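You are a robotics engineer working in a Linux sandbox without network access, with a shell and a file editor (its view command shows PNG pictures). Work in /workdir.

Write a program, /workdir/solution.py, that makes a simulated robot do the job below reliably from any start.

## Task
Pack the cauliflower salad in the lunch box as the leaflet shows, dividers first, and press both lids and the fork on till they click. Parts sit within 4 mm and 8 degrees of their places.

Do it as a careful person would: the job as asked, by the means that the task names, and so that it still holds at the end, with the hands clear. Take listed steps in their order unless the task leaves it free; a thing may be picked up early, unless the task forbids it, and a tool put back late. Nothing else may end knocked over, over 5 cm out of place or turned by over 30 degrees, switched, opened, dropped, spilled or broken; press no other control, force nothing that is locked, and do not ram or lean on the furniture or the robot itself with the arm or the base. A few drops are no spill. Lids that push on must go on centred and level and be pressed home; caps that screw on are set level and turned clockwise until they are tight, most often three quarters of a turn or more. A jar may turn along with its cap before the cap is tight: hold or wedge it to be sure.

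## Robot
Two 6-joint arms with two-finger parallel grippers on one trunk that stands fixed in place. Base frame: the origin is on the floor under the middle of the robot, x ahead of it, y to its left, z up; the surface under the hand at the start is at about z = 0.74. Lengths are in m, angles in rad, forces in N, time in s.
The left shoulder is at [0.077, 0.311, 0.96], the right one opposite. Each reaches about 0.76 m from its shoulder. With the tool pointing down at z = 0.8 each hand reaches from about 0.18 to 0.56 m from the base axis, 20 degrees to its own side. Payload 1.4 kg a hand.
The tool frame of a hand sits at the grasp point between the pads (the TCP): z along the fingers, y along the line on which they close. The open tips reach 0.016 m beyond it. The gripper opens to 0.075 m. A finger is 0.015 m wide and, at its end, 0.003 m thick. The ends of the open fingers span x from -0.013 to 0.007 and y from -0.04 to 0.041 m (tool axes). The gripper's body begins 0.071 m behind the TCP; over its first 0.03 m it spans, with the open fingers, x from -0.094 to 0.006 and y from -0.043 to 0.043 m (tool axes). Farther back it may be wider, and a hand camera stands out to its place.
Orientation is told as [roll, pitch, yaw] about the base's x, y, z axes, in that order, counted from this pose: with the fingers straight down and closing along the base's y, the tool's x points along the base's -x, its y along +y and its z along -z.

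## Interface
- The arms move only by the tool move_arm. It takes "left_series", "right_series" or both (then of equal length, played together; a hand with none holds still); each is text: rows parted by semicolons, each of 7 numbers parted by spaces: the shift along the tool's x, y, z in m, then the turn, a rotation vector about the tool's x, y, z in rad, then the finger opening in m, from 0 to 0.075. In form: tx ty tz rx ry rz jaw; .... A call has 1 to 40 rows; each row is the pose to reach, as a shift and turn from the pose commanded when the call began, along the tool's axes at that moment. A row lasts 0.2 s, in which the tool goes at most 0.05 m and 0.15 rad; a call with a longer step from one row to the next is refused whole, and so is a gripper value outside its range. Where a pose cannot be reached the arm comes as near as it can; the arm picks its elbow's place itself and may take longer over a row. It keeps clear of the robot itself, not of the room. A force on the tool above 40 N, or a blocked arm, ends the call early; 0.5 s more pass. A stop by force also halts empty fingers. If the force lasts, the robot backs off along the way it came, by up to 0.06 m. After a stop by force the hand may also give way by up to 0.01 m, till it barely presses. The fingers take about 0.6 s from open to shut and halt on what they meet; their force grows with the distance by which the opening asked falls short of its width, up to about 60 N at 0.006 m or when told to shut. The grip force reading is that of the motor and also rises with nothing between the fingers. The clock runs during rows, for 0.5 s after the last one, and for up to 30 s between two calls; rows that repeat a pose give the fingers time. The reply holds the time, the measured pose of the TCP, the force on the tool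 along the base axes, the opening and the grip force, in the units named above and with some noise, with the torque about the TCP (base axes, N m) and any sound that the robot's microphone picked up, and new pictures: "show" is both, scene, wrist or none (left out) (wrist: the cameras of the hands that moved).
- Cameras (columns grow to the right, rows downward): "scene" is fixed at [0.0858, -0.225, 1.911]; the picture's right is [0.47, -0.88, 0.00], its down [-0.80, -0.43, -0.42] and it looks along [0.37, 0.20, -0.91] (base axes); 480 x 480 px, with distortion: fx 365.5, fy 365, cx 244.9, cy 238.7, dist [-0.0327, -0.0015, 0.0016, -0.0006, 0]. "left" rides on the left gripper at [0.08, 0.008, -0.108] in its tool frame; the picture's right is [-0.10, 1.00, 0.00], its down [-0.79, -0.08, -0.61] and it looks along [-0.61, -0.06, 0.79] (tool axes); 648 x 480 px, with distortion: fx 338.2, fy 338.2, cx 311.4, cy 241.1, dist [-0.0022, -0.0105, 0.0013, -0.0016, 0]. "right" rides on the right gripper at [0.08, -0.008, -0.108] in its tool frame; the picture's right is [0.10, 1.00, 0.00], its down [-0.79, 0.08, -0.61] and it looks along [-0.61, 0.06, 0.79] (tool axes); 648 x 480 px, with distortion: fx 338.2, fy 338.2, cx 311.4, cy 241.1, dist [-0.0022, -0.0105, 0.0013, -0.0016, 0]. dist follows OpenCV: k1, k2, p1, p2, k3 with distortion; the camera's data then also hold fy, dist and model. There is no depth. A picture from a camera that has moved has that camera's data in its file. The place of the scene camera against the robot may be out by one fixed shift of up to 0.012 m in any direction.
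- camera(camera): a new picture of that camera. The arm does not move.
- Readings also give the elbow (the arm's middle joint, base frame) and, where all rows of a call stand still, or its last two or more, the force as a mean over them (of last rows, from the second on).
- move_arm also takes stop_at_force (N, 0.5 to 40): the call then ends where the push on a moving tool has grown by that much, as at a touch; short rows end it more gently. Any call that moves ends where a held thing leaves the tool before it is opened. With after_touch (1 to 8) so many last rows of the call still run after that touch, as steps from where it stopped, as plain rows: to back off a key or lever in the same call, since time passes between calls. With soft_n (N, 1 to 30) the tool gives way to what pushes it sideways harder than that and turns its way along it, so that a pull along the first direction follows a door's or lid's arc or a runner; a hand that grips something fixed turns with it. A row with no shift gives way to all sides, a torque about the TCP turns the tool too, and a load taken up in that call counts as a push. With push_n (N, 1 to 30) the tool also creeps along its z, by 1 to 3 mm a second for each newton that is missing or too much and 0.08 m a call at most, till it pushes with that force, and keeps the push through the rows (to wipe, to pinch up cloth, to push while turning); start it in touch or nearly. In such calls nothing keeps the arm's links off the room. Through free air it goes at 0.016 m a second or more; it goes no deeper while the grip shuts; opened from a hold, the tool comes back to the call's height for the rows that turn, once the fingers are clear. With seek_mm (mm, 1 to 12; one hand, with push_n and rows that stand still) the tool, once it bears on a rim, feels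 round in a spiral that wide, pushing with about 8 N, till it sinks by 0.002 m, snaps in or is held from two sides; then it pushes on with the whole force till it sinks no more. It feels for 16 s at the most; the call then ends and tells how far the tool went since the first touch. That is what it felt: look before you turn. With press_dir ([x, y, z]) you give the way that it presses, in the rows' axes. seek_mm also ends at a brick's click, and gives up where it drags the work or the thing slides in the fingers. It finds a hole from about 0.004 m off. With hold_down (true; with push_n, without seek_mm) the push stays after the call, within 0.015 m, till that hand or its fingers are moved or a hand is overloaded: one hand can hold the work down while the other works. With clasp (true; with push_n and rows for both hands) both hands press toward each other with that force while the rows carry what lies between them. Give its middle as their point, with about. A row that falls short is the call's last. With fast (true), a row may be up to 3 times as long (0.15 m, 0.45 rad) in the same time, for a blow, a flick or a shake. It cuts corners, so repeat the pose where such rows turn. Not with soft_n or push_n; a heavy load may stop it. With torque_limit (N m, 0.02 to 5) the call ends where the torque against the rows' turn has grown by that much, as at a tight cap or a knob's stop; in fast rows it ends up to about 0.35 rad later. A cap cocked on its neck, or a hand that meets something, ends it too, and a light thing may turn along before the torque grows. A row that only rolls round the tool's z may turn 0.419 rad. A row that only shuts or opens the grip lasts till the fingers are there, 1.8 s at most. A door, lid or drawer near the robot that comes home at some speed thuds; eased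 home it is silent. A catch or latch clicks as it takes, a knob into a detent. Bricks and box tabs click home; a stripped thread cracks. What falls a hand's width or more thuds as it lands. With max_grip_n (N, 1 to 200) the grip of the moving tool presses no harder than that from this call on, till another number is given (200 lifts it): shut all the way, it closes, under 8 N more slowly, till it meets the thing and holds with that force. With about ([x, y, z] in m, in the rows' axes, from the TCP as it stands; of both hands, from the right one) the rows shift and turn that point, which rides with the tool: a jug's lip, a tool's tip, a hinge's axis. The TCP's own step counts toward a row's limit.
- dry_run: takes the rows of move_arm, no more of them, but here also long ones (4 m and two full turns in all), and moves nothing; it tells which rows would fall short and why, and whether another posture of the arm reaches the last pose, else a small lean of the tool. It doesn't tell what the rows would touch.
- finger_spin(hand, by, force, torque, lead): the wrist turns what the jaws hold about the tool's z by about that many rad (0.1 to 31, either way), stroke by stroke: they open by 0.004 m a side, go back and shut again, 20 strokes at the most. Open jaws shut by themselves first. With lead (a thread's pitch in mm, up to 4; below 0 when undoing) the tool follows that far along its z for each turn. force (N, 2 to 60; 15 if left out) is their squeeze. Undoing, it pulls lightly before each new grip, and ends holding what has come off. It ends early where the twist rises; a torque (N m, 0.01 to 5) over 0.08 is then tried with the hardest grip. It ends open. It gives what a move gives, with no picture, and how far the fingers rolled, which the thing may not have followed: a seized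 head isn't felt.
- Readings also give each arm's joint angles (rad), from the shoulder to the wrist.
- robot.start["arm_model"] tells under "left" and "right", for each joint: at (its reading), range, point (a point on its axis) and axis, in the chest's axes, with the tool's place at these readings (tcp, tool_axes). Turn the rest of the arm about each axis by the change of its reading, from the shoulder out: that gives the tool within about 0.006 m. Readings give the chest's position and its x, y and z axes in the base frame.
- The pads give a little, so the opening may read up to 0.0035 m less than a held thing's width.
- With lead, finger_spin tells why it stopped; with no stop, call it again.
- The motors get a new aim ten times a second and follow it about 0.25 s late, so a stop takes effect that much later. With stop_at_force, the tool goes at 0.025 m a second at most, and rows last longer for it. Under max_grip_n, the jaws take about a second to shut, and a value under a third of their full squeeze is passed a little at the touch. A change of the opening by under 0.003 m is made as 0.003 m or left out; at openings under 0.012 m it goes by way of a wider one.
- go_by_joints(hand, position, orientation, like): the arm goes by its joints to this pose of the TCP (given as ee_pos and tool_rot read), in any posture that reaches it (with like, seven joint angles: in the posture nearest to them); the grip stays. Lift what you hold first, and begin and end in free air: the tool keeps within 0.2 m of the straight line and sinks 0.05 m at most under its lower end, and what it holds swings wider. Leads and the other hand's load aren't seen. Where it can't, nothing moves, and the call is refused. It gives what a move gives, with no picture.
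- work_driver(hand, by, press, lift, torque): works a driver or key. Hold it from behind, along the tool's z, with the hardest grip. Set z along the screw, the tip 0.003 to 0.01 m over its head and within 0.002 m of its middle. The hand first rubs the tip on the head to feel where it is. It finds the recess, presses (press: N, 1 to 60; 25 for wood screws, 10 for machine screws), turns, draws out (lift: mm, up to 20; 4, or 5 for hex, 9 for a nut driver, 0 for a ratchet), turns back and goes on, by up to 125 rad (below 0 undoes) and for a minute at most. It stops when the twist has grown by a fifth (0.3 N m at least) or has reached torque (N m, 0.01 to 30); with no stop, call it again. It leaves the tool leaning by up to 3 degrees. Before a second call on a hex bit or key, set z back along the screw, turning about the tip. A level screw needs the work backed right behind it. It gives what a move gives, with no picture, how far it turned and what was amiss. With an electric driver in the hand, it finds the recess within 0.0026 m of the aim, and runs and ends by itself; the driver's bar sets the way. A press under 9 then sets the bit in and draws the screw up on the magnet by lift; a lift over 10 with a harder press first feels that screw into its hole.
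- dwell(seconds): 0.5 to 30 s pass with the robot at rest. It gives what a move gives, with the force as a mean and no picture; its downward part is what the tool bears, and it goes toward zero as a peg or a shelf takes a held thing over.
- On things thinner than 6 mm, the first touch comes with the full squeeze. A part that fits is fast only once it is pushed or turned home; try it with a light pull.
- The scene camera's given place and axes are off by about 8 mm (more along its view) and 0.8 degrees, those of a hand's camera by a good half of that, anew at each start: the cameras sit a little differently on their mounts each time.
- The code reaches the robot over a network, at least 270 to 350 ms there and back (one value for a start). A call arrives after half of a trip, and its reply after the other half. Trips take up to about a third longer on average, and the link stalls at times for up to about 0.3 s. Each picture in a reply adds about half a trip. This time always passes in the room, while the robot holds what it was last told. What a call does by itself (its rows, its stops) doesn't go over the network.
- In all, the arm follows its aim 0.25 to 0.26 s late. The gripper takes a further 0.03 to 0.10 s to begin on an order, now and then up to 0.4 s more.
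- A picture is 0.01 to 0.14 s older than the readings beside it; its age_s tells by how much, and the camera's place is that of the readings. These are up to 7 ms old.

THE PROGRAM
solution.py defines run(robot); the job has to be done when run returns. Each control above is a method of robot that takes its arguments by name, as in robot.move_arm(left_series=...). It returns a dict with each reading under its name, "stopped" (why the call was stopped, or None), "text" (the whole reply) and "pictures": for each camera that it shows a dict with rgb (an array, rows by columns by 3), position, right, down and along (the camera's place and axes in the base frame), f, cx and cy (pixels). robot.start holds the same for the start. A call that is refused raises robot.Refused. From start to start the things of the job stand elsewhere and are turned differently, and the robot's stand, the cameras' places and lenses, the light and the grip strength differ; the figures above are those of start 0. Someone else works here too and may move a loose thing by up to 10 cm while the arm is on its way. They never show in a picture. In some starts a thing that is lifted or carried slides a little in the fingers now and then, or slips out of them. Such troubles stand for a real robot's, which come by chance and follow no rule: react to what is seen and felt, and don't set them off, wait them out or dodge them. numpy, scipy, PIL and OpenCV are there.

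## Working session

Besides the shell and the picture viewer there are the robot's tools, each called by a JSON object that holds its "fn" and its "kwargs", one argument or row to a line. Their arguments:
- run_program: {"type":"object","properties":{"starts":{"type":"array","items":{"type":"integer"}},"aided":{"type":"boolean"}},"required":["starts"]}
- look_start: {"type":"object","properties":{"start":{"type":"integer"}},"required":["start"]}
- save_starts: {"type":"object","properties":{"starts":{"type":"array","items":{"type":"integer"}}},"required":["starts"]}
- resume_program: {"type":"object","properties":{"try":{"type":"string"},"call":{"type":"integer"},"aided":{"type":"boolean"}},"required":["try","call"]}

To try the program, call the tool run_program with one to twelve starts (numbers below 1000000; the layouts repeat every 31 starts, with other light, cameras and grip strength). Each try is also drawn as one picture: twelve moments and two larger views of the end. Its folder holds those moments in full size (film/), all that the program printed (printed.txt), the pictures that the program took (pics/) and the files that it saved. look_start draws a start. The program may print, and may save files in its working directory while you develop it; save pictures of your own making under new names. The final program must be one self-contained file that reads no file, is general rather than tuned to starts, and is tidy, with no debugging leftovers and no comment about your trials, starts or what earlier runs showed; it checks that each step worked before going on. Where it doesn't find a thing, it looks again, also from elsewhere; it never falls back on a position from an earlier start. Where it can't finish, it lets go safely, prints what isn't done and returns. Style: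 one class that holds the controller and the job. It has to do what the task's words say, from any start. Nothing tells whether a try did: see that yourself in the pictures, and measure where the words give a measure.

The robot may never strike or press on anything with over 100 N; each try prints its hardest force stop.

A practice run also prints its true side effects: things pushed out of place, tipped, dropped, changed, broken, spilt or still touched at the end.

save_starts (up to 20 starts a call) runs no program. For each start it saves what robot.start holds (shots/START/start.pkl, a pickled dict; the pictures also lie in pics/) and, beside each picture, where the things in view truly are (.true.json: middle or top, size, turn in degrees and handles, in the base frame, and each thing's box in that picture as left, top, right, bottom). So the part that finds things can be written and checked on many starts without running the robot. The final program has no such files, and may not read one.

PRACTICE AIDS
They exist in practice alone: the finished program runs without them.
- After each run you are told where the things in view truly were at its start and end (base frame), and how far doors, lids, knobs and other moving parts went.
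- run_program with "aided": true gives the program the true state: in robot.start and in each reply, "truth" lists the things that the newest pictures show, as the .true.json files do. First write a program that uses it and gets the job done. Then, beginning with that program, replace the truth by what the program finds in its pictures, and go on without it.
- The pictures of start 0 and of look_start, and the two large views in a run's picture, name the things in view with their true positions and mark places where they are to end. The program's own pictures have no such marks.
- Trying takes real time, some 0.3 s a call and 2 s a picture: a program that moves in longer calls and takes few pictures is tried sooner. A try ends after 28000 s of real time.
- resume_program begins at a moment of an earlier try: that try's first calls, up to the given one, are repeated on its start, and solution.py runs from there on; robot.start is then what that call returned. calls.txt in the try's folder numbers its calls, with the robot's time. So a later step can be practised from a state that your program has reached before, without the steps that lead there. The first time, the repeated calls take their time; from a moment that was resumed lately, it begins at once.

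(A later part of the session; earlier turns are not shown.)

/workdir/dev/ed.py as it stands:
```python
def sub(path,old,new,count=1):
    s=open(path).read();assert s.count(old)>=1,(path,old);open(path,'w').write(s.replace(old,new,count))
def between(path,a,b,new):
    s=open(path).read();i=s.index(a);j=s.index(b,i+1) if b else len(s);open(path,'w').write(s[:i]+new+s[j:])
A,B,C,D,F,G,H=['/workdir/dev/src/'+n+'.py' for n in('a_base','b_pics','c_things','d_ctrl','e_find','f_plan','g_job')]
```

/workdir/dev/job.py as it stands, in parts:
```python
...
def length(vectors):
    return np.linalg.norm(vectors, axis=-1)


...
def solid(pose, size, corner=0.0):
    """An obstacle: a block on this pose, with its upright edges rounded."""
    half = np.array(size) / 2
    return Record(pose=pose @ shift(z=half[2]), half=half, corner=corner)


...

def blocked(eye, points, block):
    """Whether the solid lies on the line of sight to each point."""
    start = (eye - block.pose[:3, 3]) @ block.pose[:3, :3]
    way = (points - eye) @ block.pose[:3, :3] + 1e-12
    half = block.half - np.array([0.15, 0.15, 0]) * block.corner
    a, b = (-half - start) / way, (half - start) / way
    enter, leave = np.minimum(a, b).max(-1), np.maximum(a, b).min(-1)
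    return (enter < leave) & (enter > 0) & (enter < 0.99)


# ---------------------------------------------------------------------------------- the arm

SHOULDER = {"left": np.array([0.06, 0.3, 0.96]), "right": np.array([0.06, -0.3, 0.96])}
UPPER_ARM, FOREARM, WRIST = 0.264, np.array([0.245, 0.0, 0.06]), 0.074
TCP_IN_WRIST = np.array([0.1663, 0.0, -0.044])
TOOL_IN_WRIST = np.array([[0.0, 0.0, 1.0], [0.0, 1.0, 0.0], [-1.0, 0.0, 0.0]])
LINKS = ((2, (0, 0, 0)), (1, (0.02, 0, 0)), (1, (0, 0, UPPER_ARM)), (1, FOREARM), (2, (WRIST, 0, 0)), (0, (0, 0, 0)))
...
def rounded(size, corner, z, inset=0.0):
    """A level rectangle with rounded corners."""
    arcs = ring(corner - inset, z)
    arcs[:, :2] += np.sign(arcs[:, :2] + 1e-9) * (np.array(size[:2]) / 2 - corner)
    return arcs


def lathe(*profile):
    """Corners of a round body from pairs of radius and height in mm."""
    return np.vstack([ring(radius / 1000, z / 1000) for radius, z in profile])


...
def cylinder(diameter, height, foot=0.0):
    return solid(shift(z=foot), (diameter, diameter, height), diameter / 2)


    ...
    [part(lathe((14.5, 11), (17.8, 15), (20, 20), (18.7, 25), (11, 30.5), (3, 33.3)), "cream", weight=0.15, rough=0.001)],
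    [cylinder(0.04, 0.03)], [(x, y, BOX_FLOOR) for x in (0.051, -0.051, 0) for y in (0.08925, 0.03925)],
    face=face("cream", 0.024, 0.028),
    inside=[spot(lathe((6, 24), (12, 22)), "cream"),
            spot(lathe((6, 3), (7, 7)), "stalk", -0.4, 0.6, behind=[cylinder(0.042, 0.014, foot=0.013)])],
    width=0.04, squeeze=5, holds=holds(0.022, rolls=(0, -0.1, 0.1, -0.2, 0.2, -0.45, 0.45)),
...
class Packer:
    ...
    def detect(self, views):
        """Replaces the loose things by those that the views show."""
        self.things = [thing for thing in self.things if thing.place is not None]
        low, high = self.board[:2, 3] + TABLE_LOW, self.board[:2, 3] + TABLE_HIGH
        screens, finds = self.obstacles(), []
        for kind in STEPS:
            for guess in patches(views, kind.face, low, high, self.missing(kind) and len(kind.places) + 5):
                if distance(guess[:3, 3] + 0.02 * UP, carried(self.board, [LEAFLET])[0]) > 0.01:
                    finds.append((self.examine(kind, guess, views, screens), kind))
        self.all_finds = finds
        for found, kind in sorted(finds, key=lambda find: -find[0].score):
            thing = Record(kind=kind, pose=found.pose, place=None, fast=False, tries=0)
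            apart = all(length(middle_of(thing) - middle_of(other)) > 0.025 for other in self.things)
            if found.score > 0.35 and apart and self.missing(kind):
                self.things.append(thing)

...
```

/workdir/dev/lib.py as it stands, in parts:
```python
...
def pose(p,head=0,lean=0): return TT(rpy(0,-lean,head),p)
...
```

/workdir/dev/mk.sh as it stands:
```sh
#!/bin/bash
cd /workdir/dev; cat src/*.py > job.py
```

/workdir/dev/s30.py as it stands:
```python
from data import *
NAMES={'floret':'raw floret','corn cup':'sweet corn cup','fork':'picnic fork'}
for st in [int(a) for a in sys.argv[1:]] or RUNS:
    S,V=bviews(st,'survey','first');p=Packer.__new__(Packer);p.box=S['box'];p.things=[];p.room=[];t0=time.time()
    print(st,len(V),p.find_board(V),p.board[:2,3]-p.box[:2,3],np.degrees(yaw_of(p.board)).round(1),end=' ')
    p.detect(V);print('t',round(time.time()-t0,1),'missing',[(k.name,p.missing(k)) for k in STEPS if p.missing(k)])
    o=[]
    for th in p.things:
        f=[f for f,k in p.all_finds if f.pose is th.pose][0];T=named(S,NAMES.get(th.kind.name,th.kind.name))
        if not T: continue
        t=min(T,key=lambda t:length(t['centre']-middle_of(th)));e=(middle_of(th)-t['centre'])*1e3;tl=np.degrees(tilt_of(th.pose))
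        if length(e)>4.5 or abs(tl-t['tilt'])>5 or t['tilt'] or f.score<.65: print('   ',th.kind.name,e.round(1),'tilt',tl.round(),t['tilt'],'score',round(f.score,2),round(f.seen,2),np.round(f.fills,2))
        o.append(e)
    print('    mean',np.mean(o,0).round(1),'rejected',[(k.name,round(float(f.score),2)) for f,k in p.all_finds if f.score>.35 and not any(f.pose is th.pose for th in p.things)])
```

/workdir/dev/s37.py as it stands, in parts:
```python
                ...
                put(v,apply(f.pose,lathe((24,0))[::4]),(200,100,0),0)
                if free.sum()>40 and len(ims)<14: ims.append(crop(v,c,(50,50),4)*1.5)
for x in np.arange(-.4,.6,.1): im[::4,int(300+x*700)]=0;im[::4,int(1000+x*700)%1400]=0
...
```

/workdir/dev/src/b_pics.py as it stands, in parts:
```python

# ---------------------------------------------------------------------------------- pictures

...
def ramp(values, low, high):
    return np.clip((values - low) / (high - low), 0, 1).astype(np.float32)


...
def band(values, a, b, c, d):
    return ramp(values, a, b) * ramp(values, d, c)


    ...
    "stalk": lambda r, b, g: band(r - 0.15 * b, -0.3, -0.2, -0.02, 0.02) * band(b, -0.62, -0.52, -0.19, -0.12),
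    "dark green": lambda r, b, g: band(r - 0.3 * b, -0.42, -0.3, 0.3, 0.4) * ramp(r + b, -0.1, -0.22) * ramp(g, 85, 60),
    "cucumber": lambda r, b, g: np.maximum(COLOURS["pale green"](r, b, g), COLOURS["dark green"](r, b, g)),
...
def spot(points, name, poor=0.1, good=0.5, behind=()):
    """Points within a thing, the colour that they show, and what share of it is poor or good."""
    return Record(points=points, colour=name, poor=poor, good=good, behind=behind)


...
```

View /workdir/dev/a.png

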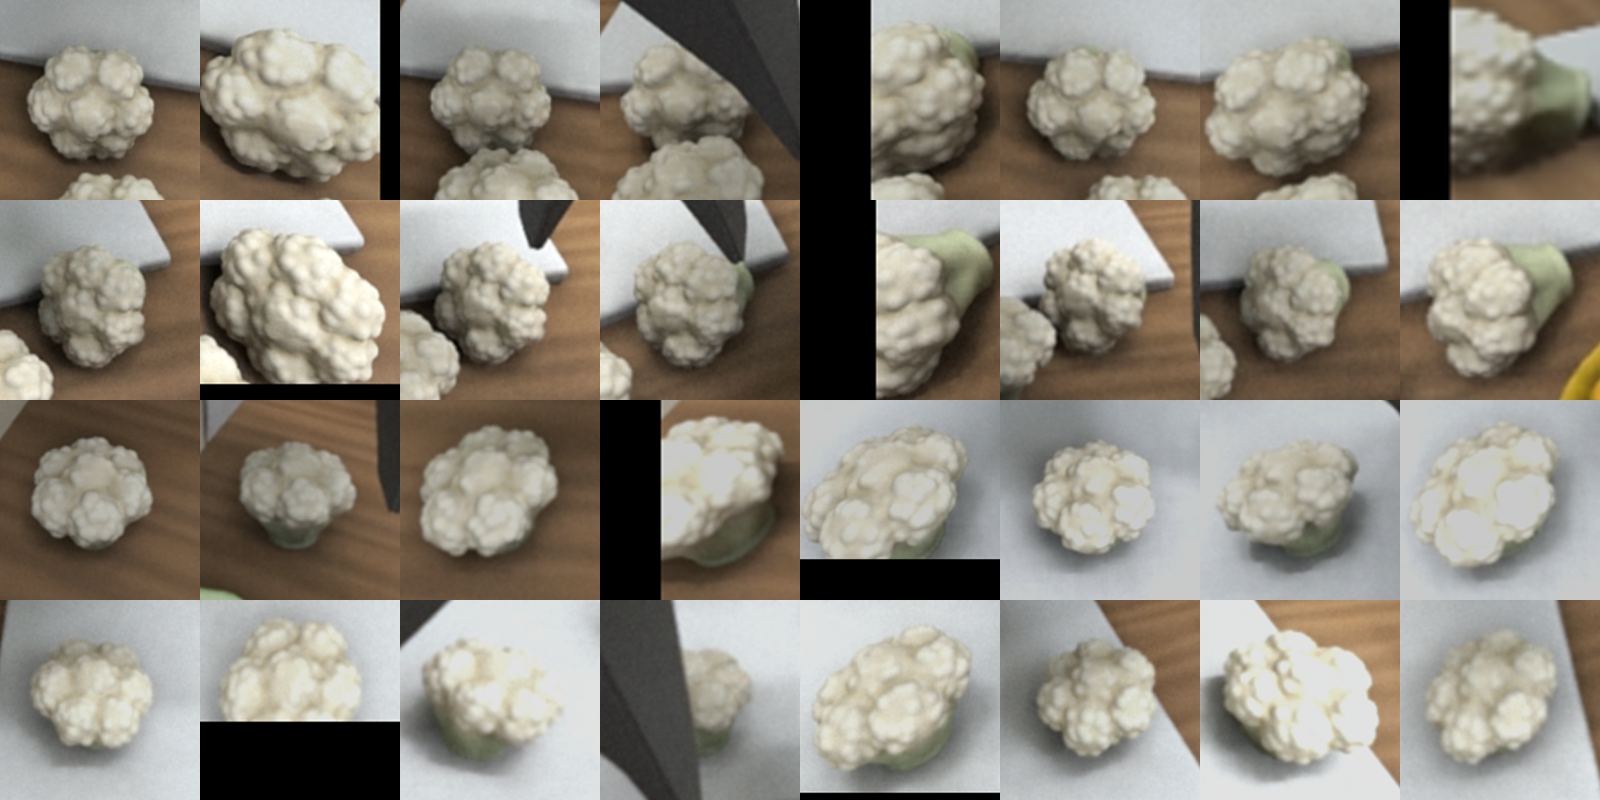

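```bash
cd /workdir && sed -i 's/free.sum()>40/free.sum()>15/; s/^cv2.imwrite.*/ims+=[ims[0]*0]*14;cv2.imwrite("dev\/a.png",np.vstack([im,np.hstack(ims[:7]),np.hstack(ims[7:14])])[...,::-1])/' dev/s37.py && OMP_NUM_THREADS=1 python dev/s37.py
```

```text
(no output)
```

View /workdir/dev/a.png

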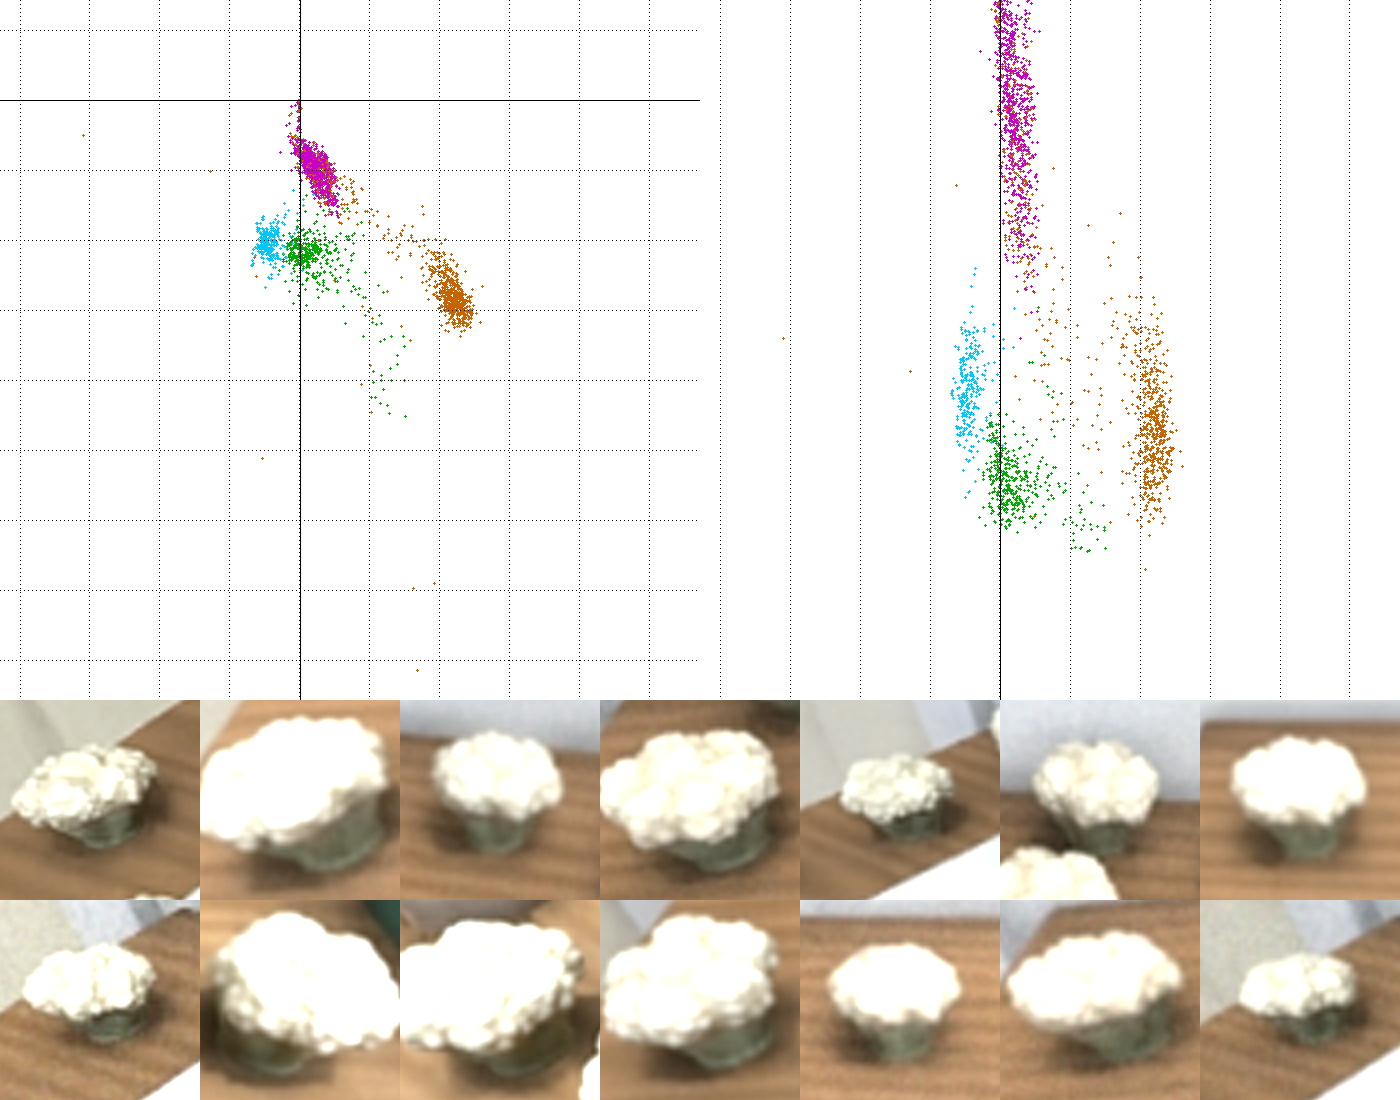

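```bash
cd /workdir/dev && python - <<'E'
from ed import *
between(B,'    "stalk"','    "dark green"','''    "stalk": lambda r, b, g: ramp(r + b, -0.11, -0.16) * band(b, -0.5, -0.4, -0.15, -0.11) * band(r, -0.3, -0.2, 0.12, 0.17),
''')
between(A,'def blocked(','# ------','''def blocked(eye, points, block):
    """Whether the solid lies on the line of sight to each point."""
    start = (eye - block.pose[:3, 3]) @ block.pose[:3, :3]
    way = (points - eye) @ block.pose[:3, :3] + 1e-12
    a, b = (-block.half - start) / way, (block.half - start) / way
    enter, leave = np.minimum(a, b).max(-1), np.maximum(a, b).min(-1)
    if block.corner:
        pace = length(way[:, :2])
        closest = -(way[:, :2] @ start[:2]) / pace ** 2
        miss = length(start[:2] + closest[:, None] * way[:, :2])
        chord = np.sqrt(np.maximum(block.corner ** 2 - miss ** 2, 0)) / pace
        enter, leave = np.maximum(enter, closest - chord), np.minimum(leave, closest + chord)
    return (enter < leave) & (enter > 0) & (enter < 0.99)


''')
sub(A,'"""An obstacle: a block on this pose, with its upright edges rounded."""','"""An obstacle on this pose: a block, or an upright cylinder if the corners have a radius."""')
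sub(C,'spot(lathe((6, 3), (7, 7)), "stalk", -0.4, 0.6, behind=[cylinder(0.042, 0.014, foot=0.013)])','spot(lathe((7, 2), (8, 6)), "stalk", -0.4, 0.6, behind=[cylinder(0.038, 0.011, foot=0.015)])')
sub(C,'[cylinder(0.04, 0.03)]','[cylinder(0.04, 0.028)]')
sub(F,"if found.score > 0.35 and","if found.score > 0.3 and")
E
./mk.sh; cd ..; sed -i 's/or f.score<.65/or f.score<.5 or min(f.fills)<.85/' dev/s30.py;  (OMP_NUM_THREADS=1 python dev/s30.py 0 1 2 3 5 > /tmp/a &  OMP_NUM_THREADS=1 python dev/s30.py 6 8 9 10 11 >/tmp/b; wait); cat /tmp/a /tmp/b | grep -v mean
```

```text
0 9 True [0.054  0.3699] -0.1 t 10.8 missing []
    cucumber chunk [-3.7 -2.7  1.6] tilt 0.0 0 score 0.96 1.0 [1. 1.]
    cucumber chunk [ 1.5 -2.2  0.7] tilt 22.0 22 score 0.58 1.0 [1. 1.]
    floret [ 2.6 -1.5  0.5] tilt 0.0 0 score 0.46 1.0 [1.  0.7]
1 9 True [0.0573 0.321 ] 0.1 t 11.6 missing []
    floret [ 0.8  2.3 -0.2] tilt 0.0 0 score 0.7 1.0 [1.  0.7]
2 9 True [0.0476 0.3356] -0.2 t 8.0 missing []
    cucumber chunk [10.8  2.4 -6.4] tilt 0.0 0 score 0.95 0.7 [1. 1.]
    floret [ 1.2  2.3 -0.6] tilt 0.0 0 score 0.6 1.0 [1.  0.7]
    floret [ 1.8  2.3 -0.8] tilt 0.0 0 score 0.57 0.81 [1.  0.7]
    floret [-1.1  2.4 -2.9] tilt 2.0 63 score 0.52 1.0 [1.  0.7]
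3 9 True [0.0612 0.3653] -0.2 t 9.7 missing []
    dressing pot lid [ 3.4  1.4 -3.4] tilt 0.0 0 score 0.99 0.84 [1.]
    lunch box lid [ 0.2 -5.4 -0.9] tilt 0.0 0 score 0.81 0.81 [1.]
    floret [ 2.5  1.4 -0.7] tilt 0.0 0 score 0.44 0.92 [1.   0.87]
5 9 True [0.0556 0.3703] -0.2 t 8.6 missing []
    lunch box lid [-0.5 -4.9  0. ] tilt 0.0 0 score 0.91 0.67 [1.]
6 9 True [0.0464 0.3367] -0.0 t 8.6 missing []
    cucumber chunk [ 2.5 -0.7 -3. ] tilt 10.0 9 score 0.89 0.61 [1. 1.]
    floret [ 0.3 -0.1  0.3] tilt 0.0 0 score 0.56 1.0 [1.  0.8]
8 9 True [0.0935 0.3539] 0.2 t 7.2 missing []
    floret [ 0.8  0.2 -0.8] tilt 0.0 0 score 0.61 1.0 [1.  0.7]
9 9 True [0.0551 0.3323] -0.0 t 9.6 missing []
    cucumber chunk [-4.9  2.2 -0.2] tilt 0.0 0 score 0.68 0.55 [1. 1.]
    floret [ 0.6  1.1 -0.4] tilt 0.0 0 score 0.65 1.0 [1.  0.7]
10 9 True [0.0591 0.3263] 0.1 t 10.9 missing []
    floret [0.4 1.2 1.2] tilt 67.0 66 score 0.59 1.0 [1. 1.]
11 9 True [0.065 0.332] -0.1 t 10.4 missing []
    floret [ 1.3  0.2 -0.2] tilt 0.0 0 score 0.75 0.99 [1.   0.82]
```

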